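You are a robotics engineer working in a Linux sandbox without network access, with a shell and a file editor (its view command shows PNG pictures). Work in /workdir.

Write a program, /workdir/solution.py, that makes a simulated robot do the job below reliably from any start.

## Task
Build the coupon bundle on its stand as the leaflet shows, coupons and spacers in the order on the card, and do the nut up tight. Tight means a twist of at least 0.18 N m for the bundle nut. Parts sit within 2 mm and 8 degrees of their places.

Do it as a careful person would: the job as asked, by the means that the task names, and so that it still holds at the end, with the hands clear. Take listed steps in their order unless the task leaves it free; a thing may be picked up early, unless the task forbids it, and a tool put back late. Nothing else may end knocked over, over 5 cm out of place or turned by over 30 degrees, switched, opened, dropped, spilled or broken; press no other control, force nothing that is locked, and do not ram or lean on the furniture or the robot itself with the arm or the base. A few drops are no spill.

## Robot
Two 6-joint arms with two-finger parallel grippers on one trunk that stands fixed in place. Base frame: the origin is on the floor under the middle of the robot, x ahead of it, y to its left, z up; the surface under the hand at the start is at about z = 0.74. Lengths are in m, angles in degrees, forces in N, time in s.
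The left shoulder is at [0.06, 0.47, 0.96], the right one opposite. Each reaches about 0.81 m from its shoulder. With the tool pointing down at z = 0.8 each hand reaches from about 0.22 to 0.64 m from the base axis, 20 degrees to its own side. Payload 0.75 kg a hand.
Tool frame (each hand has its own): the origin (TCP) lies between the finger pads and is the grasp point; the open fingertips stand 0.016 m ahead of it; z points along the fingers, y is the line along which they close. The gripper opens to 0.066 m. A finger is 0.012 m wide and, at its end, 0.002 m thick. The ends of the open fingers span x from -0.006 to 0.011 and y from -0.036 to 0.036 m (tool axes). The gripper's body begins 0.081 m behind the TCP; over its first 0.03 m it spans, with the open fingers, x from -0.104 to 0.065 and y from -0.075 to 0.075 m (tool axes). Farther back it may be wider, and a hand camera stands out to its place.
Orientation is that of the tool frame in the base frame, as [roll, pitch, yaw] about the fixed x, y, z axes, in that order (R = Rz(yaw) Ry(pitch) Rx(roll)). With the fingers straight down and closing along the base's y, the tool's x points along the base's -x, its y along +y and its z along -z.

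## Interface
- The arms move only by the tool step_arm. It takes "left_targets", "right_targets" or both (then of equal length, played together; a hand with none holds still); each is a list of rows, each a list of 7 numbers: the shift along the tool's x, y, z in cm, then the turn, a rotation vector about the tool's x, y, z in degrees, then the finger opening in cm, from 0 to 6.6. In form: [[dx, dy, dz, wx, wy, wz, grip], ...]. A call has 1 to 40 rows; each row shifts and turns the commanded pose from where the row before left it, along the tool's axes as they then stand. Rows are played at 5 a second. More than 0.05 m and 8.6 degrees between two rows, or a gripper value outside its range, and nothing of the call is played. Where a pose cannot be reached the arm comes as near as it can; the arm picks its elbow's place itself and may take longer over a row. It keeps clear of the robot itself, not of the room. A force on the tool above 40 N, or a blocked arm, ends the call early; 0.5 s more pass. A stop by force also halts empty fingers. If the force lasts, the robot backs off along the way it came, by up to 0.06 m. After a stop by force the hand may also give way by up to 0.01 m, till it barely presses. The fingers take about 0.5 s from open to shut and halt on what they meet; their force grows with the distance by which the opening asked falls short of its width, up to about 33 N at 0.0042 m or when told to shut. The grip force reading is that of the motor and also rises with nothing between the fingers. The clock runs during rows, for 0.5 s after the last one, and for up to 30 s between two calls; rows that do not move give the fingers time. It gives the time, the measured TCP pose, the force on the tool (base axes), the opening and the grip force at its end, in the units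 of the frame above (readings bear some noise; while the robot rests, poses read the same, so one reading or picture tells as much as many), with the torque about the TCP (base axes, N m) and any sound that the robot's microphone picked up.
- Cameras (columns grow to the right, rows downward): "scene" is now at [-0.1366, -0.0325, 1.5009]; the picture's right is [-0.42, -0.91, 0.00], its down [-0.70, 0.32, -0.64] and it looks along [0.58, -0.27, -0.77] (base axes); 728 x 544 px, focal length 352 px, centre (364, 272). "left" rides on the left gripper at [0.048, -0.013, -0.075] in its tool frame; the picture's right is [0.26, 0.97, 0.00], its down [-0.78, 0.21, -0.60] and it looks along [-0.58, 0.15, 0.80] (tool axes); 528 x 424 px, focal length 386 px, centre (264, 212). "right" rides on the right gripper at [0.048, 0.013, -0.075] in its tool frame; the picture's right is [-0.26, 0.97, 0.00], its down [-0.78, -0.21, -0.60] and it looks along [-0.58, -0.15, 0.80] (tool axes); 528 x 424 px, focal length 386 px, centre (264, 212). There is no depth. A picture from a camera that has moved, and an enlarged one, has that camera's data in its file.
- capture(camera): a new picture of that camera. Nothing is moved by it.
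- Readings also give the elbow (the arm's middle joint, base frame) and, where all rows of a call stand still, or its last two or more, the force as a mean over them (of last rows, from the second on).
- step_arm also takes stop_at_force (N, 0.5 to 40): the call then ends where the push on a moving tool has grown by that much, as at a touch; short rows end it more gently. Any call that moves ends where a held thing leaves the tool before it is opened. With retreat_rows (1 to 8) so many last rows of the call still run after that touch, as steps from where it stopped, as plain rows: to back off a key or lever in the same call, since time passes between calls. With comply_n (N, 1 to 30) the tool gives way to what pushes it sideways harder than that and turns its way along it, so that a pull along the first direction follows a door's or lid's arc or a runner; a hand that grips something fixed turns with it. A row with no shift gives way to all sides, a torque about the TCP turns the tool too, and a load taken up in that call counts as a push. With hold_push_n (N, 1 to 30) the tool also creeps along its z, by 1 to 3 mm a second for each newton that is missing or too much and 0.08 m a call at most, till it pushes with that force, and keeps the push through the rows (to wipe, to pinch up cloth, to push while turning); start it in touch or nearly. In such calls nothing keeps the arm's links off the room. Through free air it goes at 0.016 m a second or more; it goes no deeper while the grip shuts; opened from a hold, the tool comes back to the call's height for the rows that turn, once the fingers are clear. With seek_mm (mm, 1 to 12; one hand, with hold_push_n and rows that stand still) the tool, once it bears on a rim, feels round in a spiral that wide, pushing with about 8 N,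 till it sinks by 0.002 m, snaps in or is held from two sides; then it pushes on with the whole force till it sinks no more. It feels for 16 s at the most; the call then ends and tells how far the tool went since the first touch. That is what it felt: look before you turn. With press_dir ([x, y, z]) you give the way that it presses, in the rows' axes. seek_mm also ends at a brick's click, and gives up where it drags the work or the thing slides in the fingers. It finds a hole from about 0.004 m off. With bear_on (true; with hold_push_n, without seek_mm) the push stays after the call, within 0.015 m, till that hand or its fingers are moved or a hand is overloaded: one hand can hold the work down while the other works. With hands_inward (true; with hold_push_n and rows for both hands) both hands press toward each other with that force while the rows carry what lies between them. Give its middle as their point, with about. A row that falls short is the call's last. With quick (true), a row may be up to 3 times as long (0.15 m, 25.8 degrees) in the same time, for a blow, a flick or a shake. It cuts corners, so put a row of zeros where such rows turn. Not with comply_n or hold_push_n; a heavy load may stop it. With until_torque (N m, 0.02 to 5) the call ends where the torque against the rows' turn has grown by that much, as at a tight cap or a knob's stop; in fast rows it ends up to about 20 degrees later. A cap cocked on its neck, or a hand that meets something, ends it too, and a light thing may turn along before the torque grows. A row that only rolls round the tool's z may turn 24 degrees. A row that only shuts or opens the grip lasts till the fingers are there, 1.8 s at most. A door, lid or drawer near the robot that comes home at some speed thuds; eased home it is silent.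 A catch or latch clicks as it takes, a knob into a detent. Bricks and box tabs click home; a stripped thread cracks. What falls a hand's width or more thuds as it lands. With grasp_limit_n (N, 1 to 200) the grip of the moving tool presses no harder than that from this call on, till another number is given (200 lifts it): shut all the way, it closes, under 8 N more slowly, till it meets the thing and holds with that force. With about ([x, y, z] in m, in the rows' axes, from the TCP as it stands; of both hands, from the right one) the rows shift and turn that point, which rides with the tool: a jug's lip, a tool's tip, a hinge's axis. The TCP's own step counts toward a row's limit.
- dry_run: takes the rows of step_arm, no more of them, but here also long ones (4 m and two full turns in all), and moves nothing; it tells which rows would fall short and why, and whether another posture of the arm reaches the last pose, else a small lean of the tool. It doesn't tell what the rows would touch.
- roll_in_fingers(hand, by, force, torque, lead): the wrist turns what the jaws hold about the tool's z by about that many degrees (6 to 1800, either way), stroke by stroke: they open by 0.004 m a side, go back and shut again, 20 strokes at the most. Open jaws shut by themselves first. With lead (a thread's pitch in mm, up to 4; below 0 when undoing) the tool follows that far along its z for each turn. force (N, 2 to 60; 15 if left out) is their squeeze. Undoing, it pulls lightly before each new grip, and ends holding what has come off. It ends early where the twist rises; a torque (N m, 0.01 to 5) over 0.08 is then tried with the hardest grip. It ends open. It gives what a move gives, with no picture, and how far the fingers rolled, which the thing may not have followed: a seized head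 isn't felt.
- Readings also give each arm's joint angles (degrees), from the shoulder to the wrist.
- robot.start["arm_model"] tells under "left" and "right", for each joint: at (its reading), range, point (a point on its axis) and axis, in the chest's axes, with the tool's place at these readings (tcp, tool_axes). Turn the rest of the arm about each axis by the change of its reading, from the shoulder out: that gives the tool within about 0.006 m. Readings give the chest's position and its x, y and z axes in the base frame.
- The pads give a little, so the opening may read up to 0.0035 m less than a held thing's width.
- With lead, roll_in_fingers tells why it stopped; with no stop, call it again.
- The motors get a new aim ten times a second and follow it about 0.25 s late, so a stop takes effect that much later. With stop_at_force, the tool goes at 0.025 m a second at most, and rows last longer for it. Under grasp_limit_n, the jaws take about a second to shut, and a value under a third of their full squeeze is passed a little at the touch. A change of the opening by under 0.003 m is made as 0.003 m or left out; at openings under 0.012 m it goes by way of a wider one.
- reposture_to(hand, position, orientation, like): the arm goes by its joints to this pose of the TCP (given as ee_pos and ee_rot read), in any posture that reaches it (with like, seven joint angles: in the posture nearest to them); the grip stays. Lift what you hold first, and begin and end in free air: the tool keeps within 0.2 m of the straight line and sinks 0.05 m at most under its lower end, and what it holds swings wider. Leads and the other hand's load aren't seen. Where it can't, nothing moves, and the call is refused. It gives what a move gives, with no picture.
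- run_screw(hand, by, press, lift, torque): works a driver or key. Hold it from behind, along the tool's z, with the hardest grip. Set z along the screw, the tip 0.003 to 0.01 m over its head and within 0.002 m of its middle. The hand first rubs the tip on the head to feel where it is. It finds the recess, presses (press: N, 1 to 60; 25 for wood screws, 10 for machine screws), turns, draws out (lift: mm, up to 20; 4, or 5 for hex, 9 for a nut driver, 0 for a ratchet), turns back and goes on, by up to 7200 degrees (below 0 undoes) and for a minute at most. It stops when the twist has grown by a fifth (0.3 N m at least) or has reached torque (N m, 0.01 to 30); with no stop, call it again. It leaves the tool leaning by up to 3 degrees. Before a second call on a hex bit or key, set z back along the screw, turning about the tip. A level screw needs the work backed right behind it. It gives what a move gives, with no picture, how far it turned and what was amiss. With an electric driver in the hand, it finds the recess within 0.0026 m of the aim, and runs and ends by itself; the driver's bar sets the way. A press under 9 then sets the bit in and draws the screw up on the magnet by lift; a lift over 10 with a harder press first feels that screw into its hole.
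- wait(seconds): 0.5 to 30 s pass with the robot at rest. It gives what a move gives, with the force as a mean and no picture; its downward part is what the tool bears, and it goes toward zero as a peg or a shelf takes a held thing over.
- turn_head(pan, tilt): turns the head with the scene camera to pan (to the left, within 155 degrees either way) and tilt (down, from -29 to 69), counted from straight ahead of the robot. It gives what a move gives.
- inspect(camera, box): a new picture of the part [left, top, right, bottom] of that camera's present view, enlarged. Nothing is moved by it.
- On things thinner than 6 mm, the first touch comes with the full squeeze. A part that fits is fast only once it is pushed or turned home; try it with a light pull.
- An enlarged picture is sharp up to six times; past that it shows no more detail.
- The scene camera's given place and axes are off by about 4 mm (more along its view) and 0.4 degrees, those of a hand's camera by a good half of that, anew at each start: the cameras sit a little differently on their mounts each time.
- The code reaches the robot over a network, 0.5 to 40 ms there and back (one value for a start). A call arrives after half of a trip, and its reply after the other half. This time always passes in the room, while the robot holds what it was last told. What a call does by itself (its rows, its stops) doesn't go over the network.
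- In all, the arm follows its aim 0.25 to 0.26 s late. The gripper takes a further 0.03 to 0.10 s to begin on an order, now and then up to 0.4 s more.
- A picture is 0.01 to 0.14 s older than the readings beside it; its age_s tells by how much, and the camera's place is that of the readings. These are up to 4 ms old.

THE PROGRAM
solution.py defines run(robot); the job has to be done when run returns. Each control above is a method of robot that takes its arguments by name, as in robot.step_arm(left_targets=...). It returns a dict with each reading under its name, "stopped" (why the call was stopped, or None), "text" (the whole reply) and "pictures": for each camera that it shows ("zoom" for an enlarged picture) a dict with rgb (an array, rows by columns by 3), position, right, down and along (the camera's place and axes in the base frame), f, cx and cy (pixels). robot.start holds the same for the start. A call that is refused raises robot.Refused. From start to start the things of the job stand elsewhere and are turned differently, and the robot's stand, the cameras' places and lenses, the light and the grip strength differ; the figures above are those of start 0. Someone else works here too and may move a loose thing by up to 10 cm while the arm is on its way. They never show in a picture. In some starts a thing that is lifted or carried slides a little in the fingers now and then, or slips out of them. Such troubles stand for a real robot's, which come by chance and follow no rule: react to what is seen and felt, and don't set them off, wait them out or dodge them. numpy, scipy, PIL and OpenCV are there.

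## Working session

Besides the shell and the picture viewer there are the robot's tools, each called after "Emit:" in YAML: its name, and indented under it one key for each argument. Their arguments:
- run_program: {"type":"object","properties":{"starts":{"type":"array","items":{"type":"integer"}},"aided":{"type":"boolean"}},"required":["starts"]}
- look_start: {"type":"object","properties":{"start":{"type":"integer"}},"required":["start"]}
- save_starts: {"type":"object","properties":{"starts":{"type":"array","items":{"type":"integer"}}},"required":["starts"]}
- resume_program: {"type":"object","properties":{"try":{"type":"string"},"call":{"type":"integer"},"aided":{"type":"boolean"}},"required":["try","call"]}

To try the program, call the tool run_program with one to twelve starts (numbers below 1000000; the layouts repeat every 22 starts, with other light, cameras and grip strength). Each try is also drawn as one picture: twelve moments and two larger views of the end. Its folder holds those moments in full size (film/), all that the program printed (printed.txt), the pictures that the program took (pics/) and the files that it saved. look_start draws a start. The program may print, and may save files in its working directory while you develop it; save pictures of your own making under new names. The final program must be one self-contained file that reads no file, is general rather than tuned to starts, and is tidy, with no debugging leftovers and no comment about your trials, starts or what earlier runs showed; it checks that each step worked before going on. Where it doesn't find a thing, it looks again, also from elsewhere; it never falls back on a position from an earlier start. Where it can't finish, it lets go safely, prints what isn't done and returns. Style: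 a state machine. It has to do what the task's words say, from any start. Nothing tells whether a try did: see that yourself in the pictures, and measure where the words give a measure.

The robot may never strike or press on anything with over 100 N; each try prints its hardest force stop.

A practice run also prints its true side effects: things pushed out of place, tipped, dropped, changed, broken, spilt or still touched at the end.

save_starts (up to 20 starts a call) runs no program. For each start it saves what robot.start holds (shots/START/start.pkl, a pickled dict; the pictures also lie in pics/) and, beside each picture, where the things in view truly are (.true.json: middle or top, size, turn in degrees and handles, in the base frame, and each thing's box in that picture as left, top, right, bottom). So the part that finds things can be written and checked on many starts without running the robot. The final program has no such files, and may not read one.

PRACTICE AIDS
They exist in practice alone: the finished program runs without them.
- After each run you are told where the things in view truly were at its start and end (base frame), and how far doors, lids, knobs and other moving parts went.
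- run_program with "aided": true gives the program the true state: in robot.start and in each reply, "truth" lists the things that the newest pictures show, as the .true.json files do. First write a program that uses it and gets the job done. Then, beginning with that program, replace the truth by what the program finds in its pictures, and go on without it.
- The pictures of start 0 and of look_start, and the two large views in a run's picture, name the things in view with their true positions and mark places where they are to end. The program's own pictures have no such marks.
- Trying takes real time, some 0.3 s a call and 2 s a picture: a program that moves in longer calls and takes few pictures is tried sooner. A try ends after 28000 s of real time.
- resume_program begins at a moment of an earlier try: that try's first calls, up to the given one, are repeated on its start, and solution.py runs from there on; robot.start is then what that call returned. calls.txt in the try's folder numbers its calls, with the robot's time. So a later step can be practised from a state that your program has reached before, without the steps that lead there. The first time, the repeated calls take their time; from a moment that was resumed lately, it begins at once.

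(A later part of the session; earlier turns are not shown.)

```bash
cd /workdir; cat src/d_survey.py src/e_chain.py
```

```text
# ---------------------------------------------------------------- finding things on the table

# A tint is a colour's lightness, redness and yellowness, in logarithms and counted from the table's.
TINT = np.float32([[1 / 3, 1 / 3, 1 / 3], [1, -1, 0], [0.5, 0.5, -1]]).T
PLATE_TINTS = {'red': (-0.6, 0.89, 0.37), 'orange': (-0.49, 0.51, 0.63), 'brown': (-1.04, 0.28, 0.43), 'gold': (-0.27, 0.11, 0.72),
               'blue': (-0.73, -0.51, -0.88), 'black': (-1.41, -0.09, -0.25), 'silver': (0.13, -0.08, -0.21)}
SPACER_TINTS = {'white': (0.37, -0.07, -0.17), 'gold': (-0.33, 0.11, 0.67), 'grey': (-0.44, -0.1, -0.24)}
STAND_TINT, BOARD_TINT, RACK_TINT, PAPER_TINT = (-0.12, -0.09, -0.2), (-0.84, -0.11, -0.25), (-0.3, -0.33, -0.15), (0.05, -0.05, -0.11)
FLAT = (8, 8, 0.5, 0.5, 0.5, 6)


def unlike(tints, tint, lightness=0.35):
    return norm((np.asarray(tints) - tint) * [lightness, 1, 1], axis=-1)


def likest(tint, table):
    return min(table, key=lambda name: unlike(tint, table[name]))


def morph(mask, *steps):
    """Grows (by a positive number of pixels) or shrinks a mask, step by step."""
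    mask = mask.astype(np.uint8)
    for step in steps:
        disc = cv2.getStructuringElement(cv2.MORPH_ELLIPSE, (2 * abs(step) + 1,) * 2)
        mask = (cv2.dilate if step > 0 else cv2.erode)(mask, disc)
    return mask > 0


class Thing:
    """A loose part. A doubtful one was seen as a patch of colour, but its shape did not fit."""

    def __init__(self, name, shape, frame, doubtful=False):
        self.name, self.shape, self.pose, self.doubtful = name, shape, frame, doubtful
        self.examined = False

    @property
    def round(self):
        return self.shape in (SPACER, NUT)


class Overview:
    """The table from straight above, a millimetre to a pixel, joined from views that share an eye and show the whole or a bit of it."""

    CORNER, SIZE = np.array([0.17, -0.76]), (690, 1300)

    def __init__(self, views, whole):
        self.views, self.eye = views, views[0].eye
        self.x, self.y = np.meshgrid(*(start + MM * np.arange(size) for start, size in zip(self.CORNER, self.SIZE)))
        image, margin = np.zeros((*self.x.shape, 3), np.float32), np.zeros(self.x.shape)
        for view in views:
            pixels = view.pixels(np.dstack([self.x, self.y, np.full(self.x.shape, TABLE)]))
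            inner = np.minimum(pixels, view.size - 1 - pixels).min(-1)
            image[inner > margin] = view.sample(pixels)[inner > margin] @ TINT
            margin = np.maximum(margin, inner)
        image = cv2.GaussianBlur(image, (0, 0), 0.8)
        self.seen = morph((margin > 0) & ~self.covered(views[0].blockers), -4)
        near = self.seen & (self.x < 0.62)
        self.ground = np.median(image[near if near.any() else margin >= 0], axis=0)
        bare = np.float32(self.seen & (unlike(image, self.ground, 0.1) < 0.08))[..., None]
        spread = lambda values: cv2.blur(cv2.blur(values, (81, 81)), (81, 81))
        self.tints = image - self.ground
        self.level = spread(self.tints * bare) / (spread(bare)[..., None] + 0.01)
        self.tints -= self.level
        self.oddness = unlike(self.tints, 0, 0.1)
        self.beyond = self.surroundings() if whole else ~self.seen

    def surroundings(self):
        """What is off the table or stands along its back. A glass shows only as the ring round its bottom."""
        solid = np.uint8(morph((self.oddness > 0.085) | ~self.seen, 3, -2))
        for outline in cv2.findContours(solid, cv2.RETR_LIST, cv2.CHAIN_APPROX_SIMPLE)[0]:
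            if 3000 < cv2.contourArea(outline) < 9000 and cv2.minEnclosingCircle(outline)[1] < 55:
                cv2.fillPoly(solid, [outline], 1)
        labels = cv2.connectedComponents(np.uint8(morph(solid, -11, 10)))[1]
        return np.isin(labels, np.r_[labels[0], labels[-1], labels[:, 0], labels[:, -70:].ravel()]) & (labels > 0)

    def cells(self, points):
        """Where points show in the overview."""
        rays = np.atleast_2d(points) - self.eye
        return np.int32(np.round(((self.eye + rays * (TABLE - self.eye[2]) / rays[:, 2:].clip(None, -MM))[:, :2] - self.CORNER) / MM))

    def cell(self, point):
        return tuple(self.cells(point)[0].clip(0, np.subtract(self.SIZE, 1))[::-1])

    def covered(self, things):
        mask = np.zeros(self.x.shape, np.uint8)
        for shape, frame in things:
            for solid in shape.solids:
                cv2.fillConvexPoly(mask, cv2.convexHull(self.cells(apply(frame, solid.corners))), 1)
        return mask > 0

    def view_of(self, point):
        return max(self.views, key=lambda view: np.minimum(view.pixels(point), view.size - view.pixels(point)).min())

    def patches(self, mask, areas, height):
        """The middle and yaw of each patch whose area (in mm) is in a range, taken as lying at a height, and its outline."""
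        for outline in cv2.findContours(np.uint8(mask), cv2.RETR_EXTERNAL, cv2.CHAIN_APPROX_SIMPLE)[0]:
            if areas[0] < cv2.contourArea(outline) < areas[1]:
                middle, (length, width), yaw = cv2.minAreaRect(outline)
                ray = np.r_[self.CORNER + MM * np.array(middle), TABLE] - self.eye
                x, y, _ = self.eye + ray * (1 + height / ray[2])
                yield upright(x, y, TABLE, yaw + 90 * (width > length)), outline

    def tint_at(self, points):
        view = self.view_of(points.mean(0))
        return np.median(view.sample(view.pixels(points)), axis=0) @ TINT - self.ground - self.level[self.cell(points.mean(0))]

    def back(self):
        """The line, as points (x, y), at which the things along the back of the table begin."""
        starts = np.where(self.beyond & self.seen & (self.x > 0.3), self.x, 1.0).min(1)
        return np.c_[minimum_filter1d(np.where(starts > 0.5, starts, 1.0), 21), self.y[:, 0]]

    def stand(self, shape, expected, fallen):
        """The stand's fit, at a patch of steel or an expected pose. Under a stack, only the ends of its foot show as steel."""
        steel = (unlike(self.tints, STAND_TINT) < 0.1) & ~self.beyond
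        masks = [morph(steel, 4, -10, 6)] + [morph(steel, -3, 40, -37)] * (len(shape.solids) > len(STAND.solids))
        frames = [frame for mask in masks for frame, _ in self.patches(mask, (1700, 9000), FOOT)] + expected

        def best(tilts, spread):
            guesses = lambda frame: [frame @ tilt @ turn('z', yaw) for tilt in tilts for yaw in range(0, 360, 12)]
            fits = [locate(self.view_of(frame[:3, 3] + 0.05 * UP), shape, guesses(frame), 0.025, spread, 6) for frame in frames]
            return max(fits, key=lambda fit: fit.score, default=Fit(np.eye(4)))

        fit = best([np.eye(4)], FLAT)
        if fallen:
            tilts = [shift(0, 0, tilt / 1.7 * MM) @ turn('zxz', (-way, tilt, way)) for tilt in (6, 12, 18) for way in range(0, 360, 45)]
            other = best(tilts + [shift(0, 0, height) for height in (TRAY, RIBS)], (8, 8, 3, 4, 4, 6))
            if other.score > fit.score + 0.06 and is_askew(other.pose):
                return other
        return Fit(upright(*fit.pose[:2, 3], TABLE, yaw_of(fit.pose)), fit.score)

    def trays(self):
        dark = morph((unlike(self.tints, BOARD_TINT) < 0.1) & ~self.beyond, -15, 15)
        green = morph((unlike(self.tints, RACK_TINT, 0.1) < 0.12) & ~self.beyond, -1, 21, -20)
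        return [(shape, frame) for shape, mask in ((BOARD, dark), (RACK, green))
                for frame, _ in self.patches(mask, (12000, 36000), TRAY / 2)]

    def fit_part(self, shape, frame, trays):
        """The fit of a part that lies level at a patch, on the table or on a tray."""
        if shape in (SPACER, NUT):
            guesses = [shift(0, 0, height) @ frame for height in {0, floor_height(trays, frame)}]
            return locate(self.view_of(frame[:3, 3]), shape, guesses, 0.01, FLAT)
        guesses = [shift(0, 0, plate_height(trays, frame)) @ frame @ turn('z', yaw) for yaw in (0, 90)]
        return locate(self.view_of(frame[:3, 3]), shape, guesses, 0.018, FLAT)

    def plates(self, trays, hidden):
        for colour, tint in PLATE_TINTS.items():
            mask = morph((unlike(self.tints, tint) < 0.14) & ~hidden, 2, -5, 3)
            for frame, _ in self.patches(mask, (600, 2400), RIBS):
                fit = self.fit_part(plate_shape(colour), frame, trays)
                frame = fit.pose if fit.score > 0.5 else shift(0, 0, plate_height(trays, frame)) @ frame
                yield Thing(plate_name(colour), plate_shape(colour), frame, fit.score <= 0.5)

    def others(self, trays, hidden):
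        """The spacers, the nut and any plate in odd light, from the patches that nothing else explains."""
        plain = (self.oddness < 0.1) | hidden
        for shape, frame in trays:
            area = self.covered([(shape, frame)])
            usual = np.median(self.tints[area & ~hidden], axis=0) if (area & ~hidden).any() else np.zeros(3)
            alike = (unlike(self.tints, usual, 0) < 0.2) & ((shape is RACK) | (self.tints[..., 0] < usual[0] + 0.12))
            plain |= alike & morph(area, 10)
        for frame, outline in self.patches(morph(~plain, 5, -8, 3), (60, 2400), TRAY):
            area, tints = cv2.contourArea(outline), self.tints[cv2.fillPoly(np.zeros(plain.shape, np.uint8), [outline], 1) > 0]
            colour = likest(np.median(tints, axis=0), PLATE_TINTS)
            sizes = {SPACER: area < 700, NUT: 200 < area < 1400, plate_shape(colour): area > 500}
            fits = {shape: self.fit_part(shape, frame, trays) for shape, plausible in sizes.items() if plausible}
            shape = max(fits, key=lambda shape: fits[shape].score)
            doubtful = fits[shape].score <= 0.5
            if doubtful:
                shape = SPACER if area < 520 else NUT if area < 1000 else plate_shape(colour)
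                tint = np.median(tints[tints[:, 0] >= np.percentile(tints[:, 0], 60)], axis=0)
            else:
                frame, tint = fits[shape].pose, self.tint_at(apply(fits[shape].pose, circle(5.8, shape.height / MM)))
            name = {SPACER: f'{likest(tint, SPACER_TINTS)} spacer', NUT: 'nut'}.get(shape, plate_name(colour))
            height = floor_height(trays, frame) if shape in (SPACER, NUT) else plate_height(trays, frame)
            yield Thing(name, shape, upright(*frame[:2, 3], TABLE + height, yaw_of(frame)), doubtful)

    def hidden(self, things):
        """Where no part could be made out or reached, with some (shape, pose) pairs in the way."""
        hidden = morph(self.beyond | self.covered(things), 3) | (self.x > 0.77)
        hidden[:25] = hidden[-25:] = True
        return hidden

    def parts(self, trays, hidden):
        plates = list(self.plates(trays, hidden))
        return plates + list(self.others(trays, hidden | morph(self.covered([(plate.shape, plate.pose) for plate in plates]), 3)))


def tray_under(trays, frame):
    above = lambda shape, place: (np.abs(apply(inv(place), frame[:3, 3]))[:2] < shape.corners.max(0)[:2]).all()
    return next((shape for shape, place in trays if above(shape, place)), None)


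def floor_height(trays, frame):
    return TRAY if tray_under(trays, frame) else 0.0


def plate_height(trays, frame):
    return tray_under(trays, frame).height if tray_under(trays, frame) else 0.0


def read_card(view):
    """The parts' names from the foot up, read from the swatches between the card's two red bars, or None."""
    tints = view.image @ TINT
    bars = []
    for outline in cv2.findContours(np.uint8(morph(tints[..., 1] > 0.78, -1, 1)), cv2.RETR_EXTERNAL, cv2.CHAIN_APPROX_NONE)[0]:
        middle, (length, width), angle = cv2.minAreaRect(outline)
        angle = np.radians(wrap(angle + 90 * (width > length), 180))
        if max(length, width) > max(2.5 * min(length, width), 20):
            bars.append((np.array(middle), max(length, width) * np.array([np.cos(angle), np.sin(angle)])))
    for (low, low_bar), (high, high_bar) in itertools.permutations(bars, 2):
        if not (3.2 * norm(low_bar) < low[1] - high[1] < 7 * norm(high_bar) and norm(high_bar - low_bar) < 0.4 * norm(high_bar)):
            continue
        share = np.linspace(0, 1, 15)[:, None]
        share = share / norm(high_bar) / (share / norm(high_bar) + (1 - share) / norm(low_bar))
        middles, across = low + share * (high - low), low_bar + share * (high_bar - low_bar)
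        sample = lambda rows, *at: np.median([view.sample(middles[rows] + k * across[rows]) @ TINT for k in at], axis=0)
        paper = np.repeat(sample(slice(1, None, 2), -0.45, -0.35, 0.35, 0.45), [3] + [2] * 6, axis=0)
        swatches = sample(slice(None), -0.06, 0, 0.06) - paper + PAPER_TINT
        tables = [SPACER_TINTS if row % 2 else PLATE_TINTS for row in range(15)]
        colours = [likest(tint, table) for tint, table in zip(swatches, tables)]
        distinct = len(set(colours[::2])) == len(PLATE_TINTS)
        if distinct and all(unlike(tint, table[colour]) < 0.36 for tint, table, colour in zip(swatches, tables, colours)):
            return [f'{colour} spacer' if row % 2 else plate_name(colour) for row, colour in enumerate(colours)]
    return None


def plate_shape(colour):
    return END_PLATE if colour == 'red' else COUPON


def plate_name(colour):
    return 'red end plate' if colour == 'red' else f'{colour} coupon'


# ---------------------------------------------------------------- arms

MOVING_JOINTS = [0, 1, 3, 4, 5, 6]
DOWN = turn('y', 180)
WIDE = 0.066


class Chain:
    """An arm's six moving joints, as the robot describes them at the start."""

    def __init__(self, model, chest):
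        column = lambda name: np.array(model[name], float)[MOVING_JOINTS]
        self.at, self.limits, self.points = np.radians(column('at')), np.radians(column('range')), column('point') + chest
        self.axes = column('axis') / norm(column('axis'), axis=1)[:, None]
        self.skews = np.array([np.cross(np.eye(3), axis) for axis in self.axes])
        self.tool = pose(Rotation.from_matrix(np.transpose(model['tool_axes'])).as_matrix(), np.add(model['tcp'], chest))
        self.shoulder = self.points[1]
        self.wrist = apply(inv(self.tool), self.points[4])

    @property
    def handedness(self):
        """1 if the last joint counts round the tool's z, -1 if against it."""
        return np.sign(self.axes[5] @ self.tool[:3, 2])

    def forward(self, joints):
        """The tool's pose and its derivative by the joints."""
        angles = (joints - self.at)[:, None, None]
        rotations = np.eye(3) + np.sin(angles) * self.skews + (1 - np.cos(angles)) * self.skews @ self.skews
        frame, axes, points = np.eye(4), [], []
        for rotation, axis, point in zip(rotations, self.axes, self.points):
            axes.append(frame[:3, :3] @ axis)
            points.append(apply(frame, point))
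            frame = frame @ pose(rotation, point - rotation @ point)
        frame = frame @ self.tool
        return frame, np.hstack([np.cross(axes, frame[:3, 3] - np.array(points)), axes]).T

    def solve(self, goal, joints):
        for _ in range(25):
            frame, slopes = self.forward(joints)
            error = difference(goal, frame)
            if np.abs(error).max() < 1e-6:
                break
            step = np.linalg.solve(slopes.T @ slopes + 1e-6 * np.eye(6), slopes.T @ error)
            joints = joints + step * min(1, 0.4 / np.abs(step).max())
        return joints

    def inverse(self, goal):
        """The joints for a pose, with the elbow up."""
        outward = apply(goal, self.wrist) - self.shoulder
        sense, bearing = self.axes[0, 2], np.degrees(np.arctan2(outward[1], outward[0]))
        waist, roll = np.radians([sense * bearing, sense * wrap(bearing - yaw_of(goal @ DOWN))])
        joints = self.solve(goal, np.array([waist, 0.4, 1.2, 0, 1.4, roll]))
        return np.r_[joints[:5], wrap(joints[5], 2 * np.pi)]

    def posture(self, goal):
        """The joints for a pose and how much they have to spare: 1 is ample, and below 0 the pose is out of reach."""
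        stretch = norm(apply(goal, self.wrist) - self.shoulder)
        if not 0.2 < stretch < 0.598:
            return None, -1.0
        joints = self.inverse(goal)
        if np.abs(difference(goal, self.forward(joints)[0])).max() > 1e-4:
            return None, -1.0
        room = (np.ptp(self.limits, axis=1) / 2 - np.abs(joints - self.limits.mean(1))) / [0.15, 0.03, 0.15, 0.15, 0.15, 0.15]
        return joints, min(*room, (0.598 - stretch) / 0.006, joints[2] / 0.25, joints[4] / 0.2)
```

```bash
cd /workdir; cat src/f_arm.py
```

```text
class Setback(Exception):
    """A step did not work out."""


class Link:
    """The robot's controls, with the latest readings kept."""

    def __init__(self, robot):
        self.robot, self.readings = robot, robot.start

    def call(self, control, **arguments):
        try:
            reply = getattr(self.robot, control)(**arguments)
        except self.robot.Refused as refusal:
            raise Setback(f'{control} was refused: {refusal}') from refusal
        if 'left_ee_pos' in reply:
            self.readings = reply
        return reply

    def picture(self, camera, part=None):
        if part is None:
            return self.call('capture', camera=camera)['pictures'][camera]
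        return self.call('inspect', camera=camera, box=part)['pictures']['zoom']


class Lead:
    """How far each soft joint has to be aimed past its goal: a sag and a friction, learnt while moving, and a load in kg."""

    def __init__(self):
        self.terms = np.radians([[0, 0.25], [-2.15, 1.45], [-2.15, 1.5], [0, 0.15], [0, 0.12], [0, 0.33]])
        self.covariance = np.array([np.diag(np.radians([s, s]) ** 2) for s in (0.1, 0.3, 0.4, 0.05, 0.05, 0.1)])
        self.sense = np.zeros(6)
        self.weights = np.zeros((6, 2))
        self.load = 0.0

    def advance(self, step, levers):
        self.sense = np.clip(self.sense + step / np.radians(0.04), -1, 1)
        self.weights = levers[:, None] * np.c_[np.ones(6), self.sense]
        return (self.terms * self.weights).sum(1) + self.load * levers * np.radians([0, -4.2, -2.4, 0, 0, 0])

    def learn(self, shortfall, travelled):
        drift = np.radians(0.03 + 0.15 * min(travelled, 1)) * np.array([0.5, 2.5, 3, 0.5, 0.5, 0.5])
        for joint in np.nonzero(np.abs(self.sense) == 1)[0]:
            weights, covariance = self.weights[joint], self.covariance[joint] + np.diag([1, 0.3]) * drift[joint] ** 2
            noise = np.radians([0.08, 0.08, 0.15, 0.2, 0.2, 0.2][joint])
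            gain = covariance @ weights / (weights @ covariance @ weights + noise ** 2)
            self.terms[joint] += gain * np.clip(shortfall[joint], -0.012, 0.012)
            self.covariance[joint] = covariance - np.outer(gain, weights @ covariance)
        self.terms[:, 1] = self.terms[:, 1].clip(0, None)


class Arm:
    """One arm with its gripper and camera. Poses are true ones, corrected for the joints' offsets."""

    def __init__(self, link, side):
        start = link.readings
        self.link, self.side = link, side
        self.chain = Chain(start['arm_model'][side], np.array(start['chest position']))
        self.offsets, self.lead = np.zeros(6), Lead()
        self.mount = inv(self.read_pose) @ camera_pose(start['pictures'][side])
        self.lens = View(start['pictures'][side], self.mount)
        self.command, self.in_step = self.read_pose, False
        self.opening = WIDE
        self.sightings = []
        self.rest = shift(0.24, np.sign(self.chain.shoulder[1]) * 0.55, 1.05) @ DOWN

    def reading(self, name):
        return self.link.readings[f'{self.side}_{name}']

    @property
    def read_pose(self):
        return pose(Rotation.from_euler('xyz', self.reading('ee_rot'), degrees=True).as_matrix(), self.reading('ee_pos'))

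    @property
    def joints(self):
        return self.chain.solve(self.read_pose, np.radians(self.reading('joint angles'))[MOVING_JOINTS]) + self.offsets

    @property
    def pose(self):
        return self.chain.forward(self.joints)[0]

    @property
    def width(self):
        return self.reading('gripper_width')

    def distance(self, frame):
        return norm(frame[:2, 3] - self.chain.shoulder[:2])

    def bearing(self, frame):
        return np.degrees(np.arctan2(*(frame[:2, 3] - self.chain.shoulder[:2])[::-1]))

    # ------------------------------------------------ moving

    def levers(self, joints):
        """The load on each joint: the hand's level distance for shoulder and elbow, else one."""
        frame, slopes = self.chain.forward(joints)
        heights = (slopes[:3].T + np.cross(slopes[3:].T, frame[:3, :3] @ (0.6 * self.chain.wrist)))[:, 2]
        return np.r_[1, np.abs(heights[1:3]), 1, 1, 1]

    def rows_to(self, aim):
        step = difference(aim, self.command)
        count = int(max(norm(step[:3]) / 0.048, norm(step[3:]) / np.radians(8.4))) + 1
        rows = []
        for _ in range(count):
            shifted, turned = (step / count).reshape(2, 3) @ self.command[:3, :3]
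            rows.append([*(100 * shifted), *np.degrees(turned), 100 * self.opening])
            self.command = moved(self.command, step / count)
        return rows

    def play(self, rows, **limits):
        """Plays rows. Tells whether they ran to their end, or else met a torque given as a limit."""
        for first in range(0, len(rows), 40):
            reply = self.link.call('step_arm', **{f'{self.side}_targets': np.array(rows[first:first + 40]).tolist()}, **limits)
            if 'torque grew' in (reply['stopped'] or ''):
                self.command, self.in_step = self.read_pose, False
                return False
            if reply['stopped'] or 'out of reach' in reply['text']:
                self.lose_step()
                raise Setback(f'the {self.side} arm stopped: {reply["stopped"] or "it fell short of a pose"}')
        return True

    def still(self, count):
        return [[0, 0, 0, 0, 0, 0, 100 * self.opening]] * count

    def lose_step(self):
        """Notes that the commanded pose is now known only roughly."""
        joints = self.joints
        self.command = self.chain.forward(joints - self.offsets + self.lead.advance(0, self.levers(joints)))[0]
        self.in_step = False

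    def regain_step(self):
        """Sets the commanded pose anew. The hand has to be in free air."""
        if not self.in_step:
            angles = Rotation.from_matrix(self.command[:3, :3]).as_euler('xyz', degrees=True)
            self.link.call('reposture_to', hand=self.side, position=self.command[:3, 3].tolist(), orientation=angles.tolist(),
                           like=list(self.reading('joint angles')))
            self.in_step = True

    def follow(self, frames, free=True):
        """Goes through these poses, one a row. Only moves in free air teach about the joints."""
        start = joints = self.joints
        rows = []
        for frame in frames:
            before, joints = joints, self.chain.solve(frame, joints)
            lead = self.lead.advance(joints - before, self.levers(joints))
            rows += self.rows_to(self.chain.forward(joints - self.offsets + lead)[0])
        self.play(rows + self.still(1))
        if free and not self.lead.load:
            self.lead.learn(joints - self.joints, np.abs(joints - start).max())

    def trace(self, corners, speed, free=True):
        """Goes through some poses from the present one, with a soft start and end."""
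        corners = [self.pose] + list(corners)
        steps = [difference(after, before) for before, after in zip(corners, corners[1:])]
        ends = np.cumsum([0] + [max(norm(step[:3]) / speed, norm(step[3:]) / np.radians(36), 1e-6) for step in steps])
        ramp = min(3, int(ends[-1] * 5) + 1)
        paces = np.convolve(np.ones(int(ends[-1] * 5) + 1), np.ones(ramp))
        at = np.interp(np.cumsum(paces) / paces.sum() * ends[-1], ends, np.arange(len(ends)))
        legs = np.minimum(at.astype(int), len(steps) - 1)
        self.follow([moved(corners[leg], steps[leg] * (share - leg)) for leg, share in zip(legs, at)], free)

    def line(self, goal, speed=0.08, free=True):
        self.trace([goal], speed, free)

    def settle(self, goal, tolerance, point=(0, 0, 0), tries=5):
        """Corrects the hand till a point that rides with it is within a (level, upright) tolerance."""
        for attempt in itertools.count():
            error = apply(goal, point) - apply(self.pose, point)
            done = norm(error[:2]) < tolerance[0] and abs(error[2]) < tolerance[1]
            if done or attempt == tries:
                return done
            self.line(goal)

    def travel(self, goal, obstacles, load=None, speed=0.2):
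        """Goes to a pose over whatever is in the way. A held (shape, pose in the tool) is carried low and slowly."""
        self.regain_step()
        start, first, (last, spare) = self.pose, self.joints, self.chain.posture(goal)
        if spare < 0:
            raise Setback(f'a pose is out of the {self.side} arm\'s reach')
        bodies = [(gripper(round(self.width / MM)), np.eye(4))] + ([load] if load else [])
        stride, rise = (0.015, 0.015) if load else (0.03, 0.01)
        frames = []
        for share in np.linspace(0, 1, int(max(apart(goal, start) / stride, np.abs(last - first).max() / 0.2)) + 2):
            frame = pose(self.chain.forward(first + share * (last - first))[0][:3, :3], start[:3, 3] + share * (goal - start)[:3, 3])
            if load and share < 1:
                frame[2, 3] += TABLE + 0.025 - min(apply(frame @ held, shape.corners)[:, 2].min() for shape, held in bodies)
            while frame[2, 3] < 1.05 and min(clearance(shape, frame @ held, obstacles) for shape, held in bodies) < 0.02:
                frame = shift(0, 0, 0.005) @ frame
            frames.append(frame)
        heights, order = np.array([frame[2, 3] for frame in frames]), np.arange(len(frames))
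        heights[0] = max(heights[0], start[2, 3])
        heights = (heights - rise * np.abs(order - order[:, None])).max(1)
        frames = [self.within_reach(shift(0, 0, z - frame[2, 3]) @ frame) for frame, z in zip(frames, heights)]
        self.trace(frames + [goal], speed / 2 if load else speed)

    def arc(self, start, goal):
        """Poses between two of the same lean, along which the joints turn evenly."""
        first, last = self.chain.inverse(start), self.chain.inverse(goal)
        frames = []
        for share in np.linspace(0, 1, int(np.abs(last - first).max() / 0.15) + 2):
            frame = self.chain.forward(first + share * (last - first))[0]
            rotation = turn('z', yaw_of(frame @ inv(start))) @ pose(start[:3, :3])
            wrist = apply(frame, self.chain.wrist)
            wrist[2] = apply(start + share * (goal - start), self.chain.wrist)[2]
            frames.append(shift(wrist) @ rotation @ shift(-self.chain.wrist))
        return frames

    def raised(self, frame, height):
        """A pose lifted by the elbow alone, which spares the shoulder."""
        joints = self.chain.inverse(frame)
        wrist = lambda bend: apply(self.chain.forward(joints - bend * np.eye(6)[2])[0], self.chain.wrist)
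        return shift(wrist(0.1 * height / (wrist(0.1) - wrist(0))[2]) - wrist(0)) @ frame

    def within_reach(self, frame, reach=0.59):
        outward = apply(frame, self.chain.wrist) - self.chain.shoulder
        return shift(-outward * max(1 - reach / norm(outward), 0)) @ frame

    def press(self, kilograms):
        """Bears straight down on what the fingers hold, or stops doing so."""
        self.lead.load = -kilograms
        self.follow([shift(0, 0, -0.5 * MM * np.sign(kilograms)) @ self.pose] * 2, free=False)

    @property
    def wrist_angle(self):
        """The last joint's angle, counted round the tool's own axis."""
        return self.chain.handedness * self.reading('joint angles')[-1]

    @property
    def twist(self):
        """The torque with which the downward hand turns something clockwise, with the wrist's own friction."""
        return self.reading('moment')[2]

    def roll(self, degrees, speed=110, **limits):
        """Turns the tool about its own axis, and tells whether it got there."""
        count = int(5 * abs(degrees) / speed) + 1
        self.command, self.lead.sense[5] = self.command @ turn('z', degrees), np.sign(degrees) * self.chain.handedness
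        return self.play([[0, 0, 0, 0, 0, degrees / count, 100 * self.opening]] * count, **limits)

    def set_fingers(self, opening):
        self.opening = float(np.clip(opening, 0, WIDE))
        self.play(self.still(2))

    # ------------------------------------------------ looking

    def look(self, points=None, blockers=()):
        """A view from the hand's camera, enlarged to the given points if any."""
        tool = self.pose
        part = None if points is None else window(self.lens, apply(inv(tool), points))
        hand = Shape(gripper(round(self.width / MM)).solids[:2], 2.0)
        return View(self.link.picture(self.side, part), tool @ self.mount, [(hand, tool), *blockers])

    def calibrate_camera(self):
        """Finds the camera's true place on the gripper from the fingertips that it sees."""
        view, shape = View(self.link.picture(self.side), self.mount), fingertips(self.width)
        guesses = [shift(-view.eye / norm(view.eye) * depth * MM) for depth in range(-9, 12, 3)]
        fit = locate(view, shape, guesses, 0.008, (6, 6, 8, 0.3, 0.3, 0.3), 5)
        if fit.score > 0.62:
            self.mount = inv(fit.pose) @ self.mount
            self.lens.camera, self.lens.eye = self.mount, self.mount[:3, 3]
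        return fit.score > 0.62


def calibrate_joints(arms, places):
    """Finds the joints' offsets with which all sightings show the stand still at each of its places, and upright unless it is askew."""
    freedoms = np.array([np.ones(6) if is_askew(place) else [1, 1, 0, 0, 0, 1] for place in places])

    def poses(values):
        return [moved(place, step) for place, step in zip(places, freedoms * values[12:].reshape(-1, 6))]

    def misfits(values):
        stands, middle = poses(values), shift(0, 0, 0.06)
        errors = [difference(arm.chain.forward(joints + offsets)[0] @ seen @ middle, stands[place] @ middle)
                  for arm, offsets in zip(arms, values[:12].reshape(2, 6)) for joints, seen, place in arm.sightings]
        doubts = np.r_[np.tile(np.radians([0.6, 0.5, 1.0, 2.0, 3.0, 3.0]), 2), np.tile(np.repeat([0.015, 0.1], 3), len(places))]
        return np.r_[np.ravel(errors / np.repeat([0.7 * MM, np.radians(0.35)], 3)), values / doubts]

    values = np.r_[arms[0].offsets, arms[1].offsets, np.zeros(6 * len(places))]
    for loss in ('soft_l1', 'cauchy'):
        values = least_squares(misfits, values, loss=loss, f_scale=2.5, x_scale=0.01).x
    arms[0].offsets, arms[1].offsets = values[:12].reshape(2, 6)
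    return poses(values)[-1]
```

```bash
cd /workdir; cat src/g_plan.py
```

```text
# ---------------------------------------------------------------- places and grasps

CARRY_HEIGHT = 0.04
STRAINED = 20   # the cost of a pose at the very end of an arm's reach


class Layout:
    """Where the things on the table are."""

    def __init__(self):
        self.stand, self.back = None, None
        self.stack, self.parts, self.trays = [], [], []

    @property
    def shapes(self):
        return tuple(part.shape for part in self.stack)

    @property
    def bundle(self):
        return loaded_stand(self.shapes)

    @property
    def stack_height(self):
        return FOOT + sum(part.shape.height for part in self.stack)

    def slide(self, offset, around=None):
        """Moves all but the stand by a level offset, by which the head's camera has been found wrong, or only what is around a place."""
        for place in [part.pose[:2, 3] for part in self.parts] + [frame[:2, 3] for _, frame in self.trays] + list(self.back):
            place += offset * (1 if around is None else np.clip((0.3 - norm(place - around)) / 0.18, 0, 1))

    def loose(self, but):
        return [(part.shape, part.pose) for part in self.parts if part is not but]

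    def firm(self, but):
        return [(PLINTH, shift(0, 0, TABLE))] + ([] if but is STAND or self.stand is None else [(self.bundle, self.stand)])

    def obstacles(self, but=None):
        """All that rises above the table and the trays."""
        return self.loose(but) + self.firm(but)

    def in_front(self, points, margin):
        """Whether points keep a margin from the things along the back of the table."""
        x, y, z = np.transpose(points)
        return np.all(x < np.interp(y, self.back[:, 1], self.back[:, 0]) + 0.1 * (z - TABLE) - margin)

    def has_room(self, tool, opening, margin, but, slack=0.0):
        """Whether the gripper keeps a margin from all but one thing, or less by a slack from parts and trays. It may come right down on these."""
        hand = gripper(round(opening / MM))
        points = apply(tool, hand.skeleton)
        return (points[:, 2].min() > TABLE - 2 * MM and self.in_front(points, margin)
                and clearance(hand, tool, self.firm(but)) > margin
                and clearance(hand, shift(0, 0, margin) @ tool, self.trays) > margin - slack - 0.1 * MM
                and clearance(hand, tool, self.loose(but)) > margin - slack)

    def is_free(self, shape, frame, margin, but):
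        return clearance(shape, frame, self.obstacles(but) + self.trays) > margin and not tray_under(self.trays, frame)


class Grasp:
    """A way to hold a thing: which of its like poses is gripped, the tool's pose on that, and where it is put down."""

    def __init__(self, arm, twin, grip, opening, cost, goal=None):
        self.arm, self.twin, self.grip, self.opening, self.cost, self.goal = arm, twin, grip, opening, cost, goal

    def tool(self, frame):
        return frame @ self.twin @ self.grip

    def outlook(self, frame):
        """The pose from which the thing is looked at before it is taken."""
        return steeper(self.tool(frame), 44) @ shift(0.015, 0, -0.055)

    def has_room(self, layout, frame, margin, but, slack):
        """Whether there is room for the hand to look, to come down and to close."""
        tool = self.tool(frame)
        return (layout.has_room(tool, self.opening, margin, but, slack) and layout.has_room(self.outlook(frame), WIDE, margin, but)
                and all(layout.has_room(tool, self.opening - way * MM, 2 * MM, but, slack / 3) for way in (7, 14)))


def grip_pose(lean, low):
    """The tool on a thing at the origin, closing along x and leaning toward -y, with its lowest corner at a height."""
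    sine = np.sin(np.radians(lean))
    height = low + (5 - 3.6 * abs(sine)) * abs(sine) * MM
    return shift(0, 0, height) @ turn('z', 90) @ DOWN @ turn('y', -lean) @ shift(-(3.4 + 3.6 * sine) * MM, 0, -16 * MM)


def middle_grip(lean, shape):
    """The same for a thing that lies on its side or its head: the fingertips reach a little past its middle."""
    return shift(0, 0, shape.height / 2) @ turn('z', 90) @ DOWN @ turn('y', -lean) @ shift(-3.5 * MM, 0, -12 * MM)


def steeper(tool, lean):
    """A tool's pose, turned so that it leans over its camera by no more than an angle."""
    return tool @ turn('y', max(-np.degrees(np.arcsin(tool[2, 0])) - lean, 0))


def viewpoint(target, yaw, lean, height):
    """The tool's pose at a height above a point that lies in the middle of its camera's view."""
    rotation = turn('z', yaw) @ DOWN @ turn('y', -lean)
    ray, camera = apply(rotation, (-0.48, 0, 0.88)), apply(rotation, (0.048, 0, -0.075))
    return shift(target + ray * (height + camera[2]) / ray[2] - camera) @ rotation


def under_tip(stand):
    """The upright pose of the stand that has the stud's tip at the same place."""
    return upright(*(apply(stand, STAND.height * UP) - STAND.height * UP), yaw_of(stand))


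def set_down(stand):
    """The same, on the table."""
    return upright(*under_tip(stand)[:2, 3], TABLE, yaw_of(stand))


def stud_outlook(stand, tool):
    """The pose near a threading pose from which the stud's top shows beside the held part."""
    return steeper(pose(tool[:3, :3], apply(stand, STAND.height * UP)), 20) @ shift(-0.006, 0, -0.064)


def strain(arm, frames):
    """How awkward some poses are for an arm. It is infinite if one is out of reach."""
    worst = 0.0
    for frame in frames:
        joints, spare = arm.chain.posture(frame)
        if spare < 0.4:
            return np.inf
        stretch = norm(apply(frame, arm.chain.wrist) - arm.chain.shoulder)
        worst = max(worst, 0.3 * joints[5] ** 2 + 0.5 * joints[3] ** 2 + 50 * max(stretch - 0.56, 0) + STRAINED * (spare < 1))
    return worst


class Planner:
    """Chooses grasps. Repeated setbacks shuffle the choice a little, so that the next attempt differs."""

    def __init__(self, arms, layout, setbacks):
        self.arms, self.layout, self.setbacks = arms, layout, setbacks
        self.dice = np.random.default_rng(0)

    def ranked(self, grasps, frame, but, slack=0.0):
        """The grasps that are in reach and have room, the best first."""
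        for grasp in grasps:
            tool = grasp.tool(frame)
            grasp.cost += strain(grasp.arm, [tool, grasp.outlook(frame)]) + 8 * abs(tool[2, 1]) + len(self.setbacks[1:]) * self.dice.random()
        tight = []
        for grasp in sorted((grasp for grasp in grasps if grasp.cost < np.inf), key=lambda grasp: grasp.cost):
            if grasp.has_room(self.layout, frame, 10 * MM, but, slack):
                yield grasp
            else:
                tight.append(grasp)
        yield from (grasp for grasp in tight if grasp.has_room(self.layout, frame, 4 * MM, but, slack))

    def grasps(self, part, arm, grip, cost):
        """One grip on each of a part's like poses."""
        sides = [np.eye(4)] + [shift(0, 0, part.shape.height) @ turn('x', 180)] * int(tilt_of(part.pose) > 60 and part.shape is not NUT)
        opening = min(np.ptp(apply(inv(grip), part.shape.corners)[:, 1]) + 14 * MM, WIDE)
        return [Grasp(arm, side @ turn('z', yaw), grip, opening, cost) for side in sides for yaw in range(0, 360, 15 if part.round else 180)]

    def depth(self, part):
        """How high above a part's underside the fingers should end. After a setback, a plate may lie on another one."""
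        if part.round:
            return 4 * MM if part.shape is NUT or tilt_of(part.pose) > 10 else MM
        return -3 * MM if part.pose[2, 3] > TABLE + RIBS - 4 * MM and not self.setbacks else 0.3 * MM

    def stud_grips(self, part):
        """The (arm, grip, cost) with which a part can be put on the stud."""
        stand, low = self.layout.stand, self.depth(part)
        if part.shape is NUT:
            grips = [(shift(0, 0, low) @ turn('z', 90) @ DOWN @ shift(0, 0, -16 * MM), 0)]
        elif part.shape is SPACER:
            grips = [(grip_pose(lean, low), lean / 12) for lean in (14, 20, 27, 34, 41, 47)]
        else:
            grips = [(grip_pose(lean, low), abs(lean - 10) / 12) for lean in (-20, -10, 0, 10, 20, 30, 40)]
        for arm, (grip, cost) in itertools.product(self.arms, grips):
            tools = [stand @ shift(0, 0, z) @ grip for z in (0.13, max(self.layout.stack_height, 0.05))]
            cost += strain(arm, tools + [stud_outlook(stand, tools[0])])
            if cost < STRAINED:
                yield arm, grip, cost

    def threading(self, part, slack=0.0):
        """A grasp with which one arm can take a part and put it on the stud, or None."""
        grasps = [grasp for way in self.stud_grips(part) for grasp in self.grasps(part, *way)]
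        return next(self.ranked(grasps, part.pose, part, slack), None)

    def relay_grasps(self, part, slack):
        """The best grasps on a part, whatever they are good for, and of each grip only two."""
        grasps, counts = [], collections.Counter()
        leans = (-25, -10, 5, 20, 33, 45, 49, 53) + (60, 75, 90, 135, -60, -75, -90, -135) * int(part.round and tilt_of(part.pose) > 30)
        spots = [np.eye(4)] + [shift(x * MM, 0, 0) @ turn('z', 90) for x in (0, -15, 15) if not part.round]
        for arm, lean, spot in itertools.product(self.arms, leans, spots):
            grip = grip_pose(lean, self.depth(part)) if abs(lean) < 60 else middle_grip(lean, part.shape)
            if abs(lean) <= 90 or tilt_of(part.pose) > 120:
                grasps += self.grasps(part, arm, spot @ grip, abs(lean - 10) / 12 + 100 * abs(spot[0, 3]))
        for grasp in self.ranked(grasps, part.pose, part, slack):
            counts[id(grasp.grip)] += 1
            if counts[id(grasp.grip)] <= 2:
                yield grasp

    def relay_spots(self, part, carrier):
        """Free places to which an arm might bring a part for the arms that reach the stud, the likeliest first."""
        layout, takers = self.layout, {arm for arm, _, _ in self.stud_grips(part)} or self.arms

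        def cost(spot):
            stretches = np.array([carrier.distance(spot) - 0.5, min(arm.distance(spot) for arm in takers) - 0.52, 0.15 - apart(spot, layout.stand)])
            return apart(spot, part.pose) + apart(spot, layout.stand) + stretches.clip(0, None) @ [4, 8, 6]

        spots = [upright(x, y, TABLE) for x in np.arange(0.31, 0.53, 0.04) for y in np.arange(-0.4, 0.41, 0.04)]
        return (spot for spot in sorted(spots, key=cost) if carrier.distance(spot) > 0.3 and layout.is_free(END_PLATE, spot, 0.035, part))

    def relay(self, part, slack):
        """A grasp with which a part can be put down where a threading grasp gets at it, or None."""
        for grasp in itertools.islice(self.relay_grasps(part, slack), 10):
            tipped = self.tipped(part.shape, grasp.grip)
            for spot in itertools.islice(self.relay_spots(part, grasp.arm), 0, 12, 2):
                for yaw in (0, 45, -45, 90, -90, 180):
                    level = spot @ turn('z', grasp.arm.bearing(spot) + yaw - yaw_of(tipped @ grasp.grip @ DOWN))
                    tools = [shift(0, 0, z) @ level @ tipped @ grasp.grip for z in (4 * MM, 0.04)]
                    if strain(grasp.arm, tools) < STRAINED and self.layout.has_room(tools[0], grasp.opening, 10 * MM, part):
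                        onward = self.threading(Thing(part.name, part.shape, level))
                        if onward and onward.cost < STRAINED:
                            grasp.goal = level @ tipped
                            return grasp
                        if part.round:
                            break
        return None

    @staticmethod
    def tipped(shape, grip):
        """The pose on the table in which a part is let go so that the hand stays above the table. From there it falls flat."""
        lean = np.degrees(np.arctan2(grip[1, 2], -grip[2, 2]))
        frame = turn('x', np.clip(lean, -45, 53) - lean)
        return shift(0, 0, -apply(frame, shape.corners)[:, 2].min()) @ frame

    def taking(self, part):
        """The best way to take a part and whether it is a sure one. The last resort disregards trays and other parts."""
        for slack in (0.0, 3 * MM, 7 * MM, np.inf):
            grasp = self.threading(part, slack)
            if not grasp or grasp.cost >= STRAINED:
                grasp = self.relay(part, slack) or grasp
            if grasp:
                break
        return grasp, slack == 0

    def work_spots(self):
        """Free places for the stand between the two arms, the roomiest first."""
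        spots = [upright(x, y, TABLE, -90) for x in (0.255, 0.27, 0.29, 0.31, 0.33) for y in np.arange(-0.06, 0.061, 0.02)]
        room = lambda spot: min([apart(part.pose, spot) for part in self.layout.parts] + [0.15])
        stretch = lambda spot: max(*(arm.distance(spot) - 0.55 for arm in self.arms), 0)
        spots.sort(key=lambda spot: 0.5 * abs(spot[1, 3]) + 0.3 * abs(spot[0, 3] - 0.3) + 2 * stretch(spot) - room(spot))
        return [spot for spot in spots if self.layout.is_free(STAND, spot, 0.015, STAND)]

    def handover_spots(self, arm):
        """Free places near the other arm to which an arm can swing the stand, the nearest to it first."""
        other, waist = self.arms[self.arms[0] is arm], shift(arm.chain.shoulder)
        spots = [waist @ turn('z', angle) @ inv(waist) @ set_down(self.layout.stand) for angle in range(-90, 91, 2)]
        spots = [spot for spot in spots if spot[0, 3] > 0.25 and other.distance(spot) < 0.51]
        return [spot for spot in sorted(spots, key=other.distance) if self.layout.is_free(STAND, spot, 0.015, STAND)]

    def can_carry(self, grasp, spot):
        """Whether a grasp gets the stand to a spot. Far out, the shoulder holds its weight but cannot raise it."""
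        arm, stand = grasp.arm, set_down(self.layout.stand)
        first, last = (arm.raised(grasp.tool(frame), CARRY_HEIGHT) if strain(arm, [grasp.tool(frame)]) < np.inf else frame for frame in (stand, spot))
        if strain(arm, [first, last, grasp.outlook(spot)]) > 5:
            return False
        if arm.distance(stand) > 0.5 and arm.chain.inverse(last)[1] < arm.chain.inverse(first)[1] - 0.01:
            return False
        return all(self.layout.has_room(frame, 30 * MM, 10 * MM, STAND) for frame in arm.arc(first, last)[::2] + [grasp.tool(spot)])

    def carrying(self):
        """A grasp on the stud that brings the stand to a work spot, or else within the other arm's easy reach."""
        grasps = [Grasp(arm, turn('z', yaw), grip_pose(lean, 0.105), 26 * MM, lean / 12)
                  for arm, lean, yaw in itertools.product(self.arms, (0, 12, 22, 30, 38, 45), range(0, 360, 15))]
        grasps = list(itertools.islice(self.ranked(grasps, self.layout.stand, STAND), 40))
        for spots in (dict.fromkeys(self.arms, self.work_spots()[:4]), {arm: self.handover_spots(arm)[:3] for arm in self.arms}):
            for grasp in grasps:
                grasp.goal = next((spot for spot in spots[grasp.arm] if self.can_carry(grasp, spot)), None)
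                if grasp.goal is not None:
                    return grasp
        return None

    def pushing(self, parts):
        """A place for both fingertips behind an end of the stand's foot, from which they push it along and away from some parts."""
        layout, grasps = self.layout, []
        for way, length in itertools.product((0, 180), (0.13, 0.09)):
            along_foot = lambda share: layout.stand @ turn('z', way) @ shift(share * length, 0, 0) @ turn('z', -way)
            goal = along_foot(1)
            if all(layout.is_free(STAND, spot, 3 * MM, STAND) for spot in (along_foot(0.7), goal)):
                cost = 30 * abs(goal[1, 3]) - 60 * min([apart(part.pose, goal) for part in parts] + [length])
                for arm, lean, aside in itertools.product(self.arms, (22, 32, 42), (0, -8, 8)):
                    grip = shift(-0.06, aside * MM, 0) @ turn('z', -90) @ grip_pose(lean, 7 * MM)
                    grasps.append(Grasp(arm, turn('z', way), grip, 0.034, cost + lean / 12 + abs(aside) / 8, goal))
        return next((grasp for grasp in self.ranked(grasps, layout.stand, None)
                     if strain(grasp.arm, [grasp.tool(grasp.goal)]) < np.inf and grasp.has_room(layout, grasp.goal, 4 * MM, STAND, 0.0)), None)
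```

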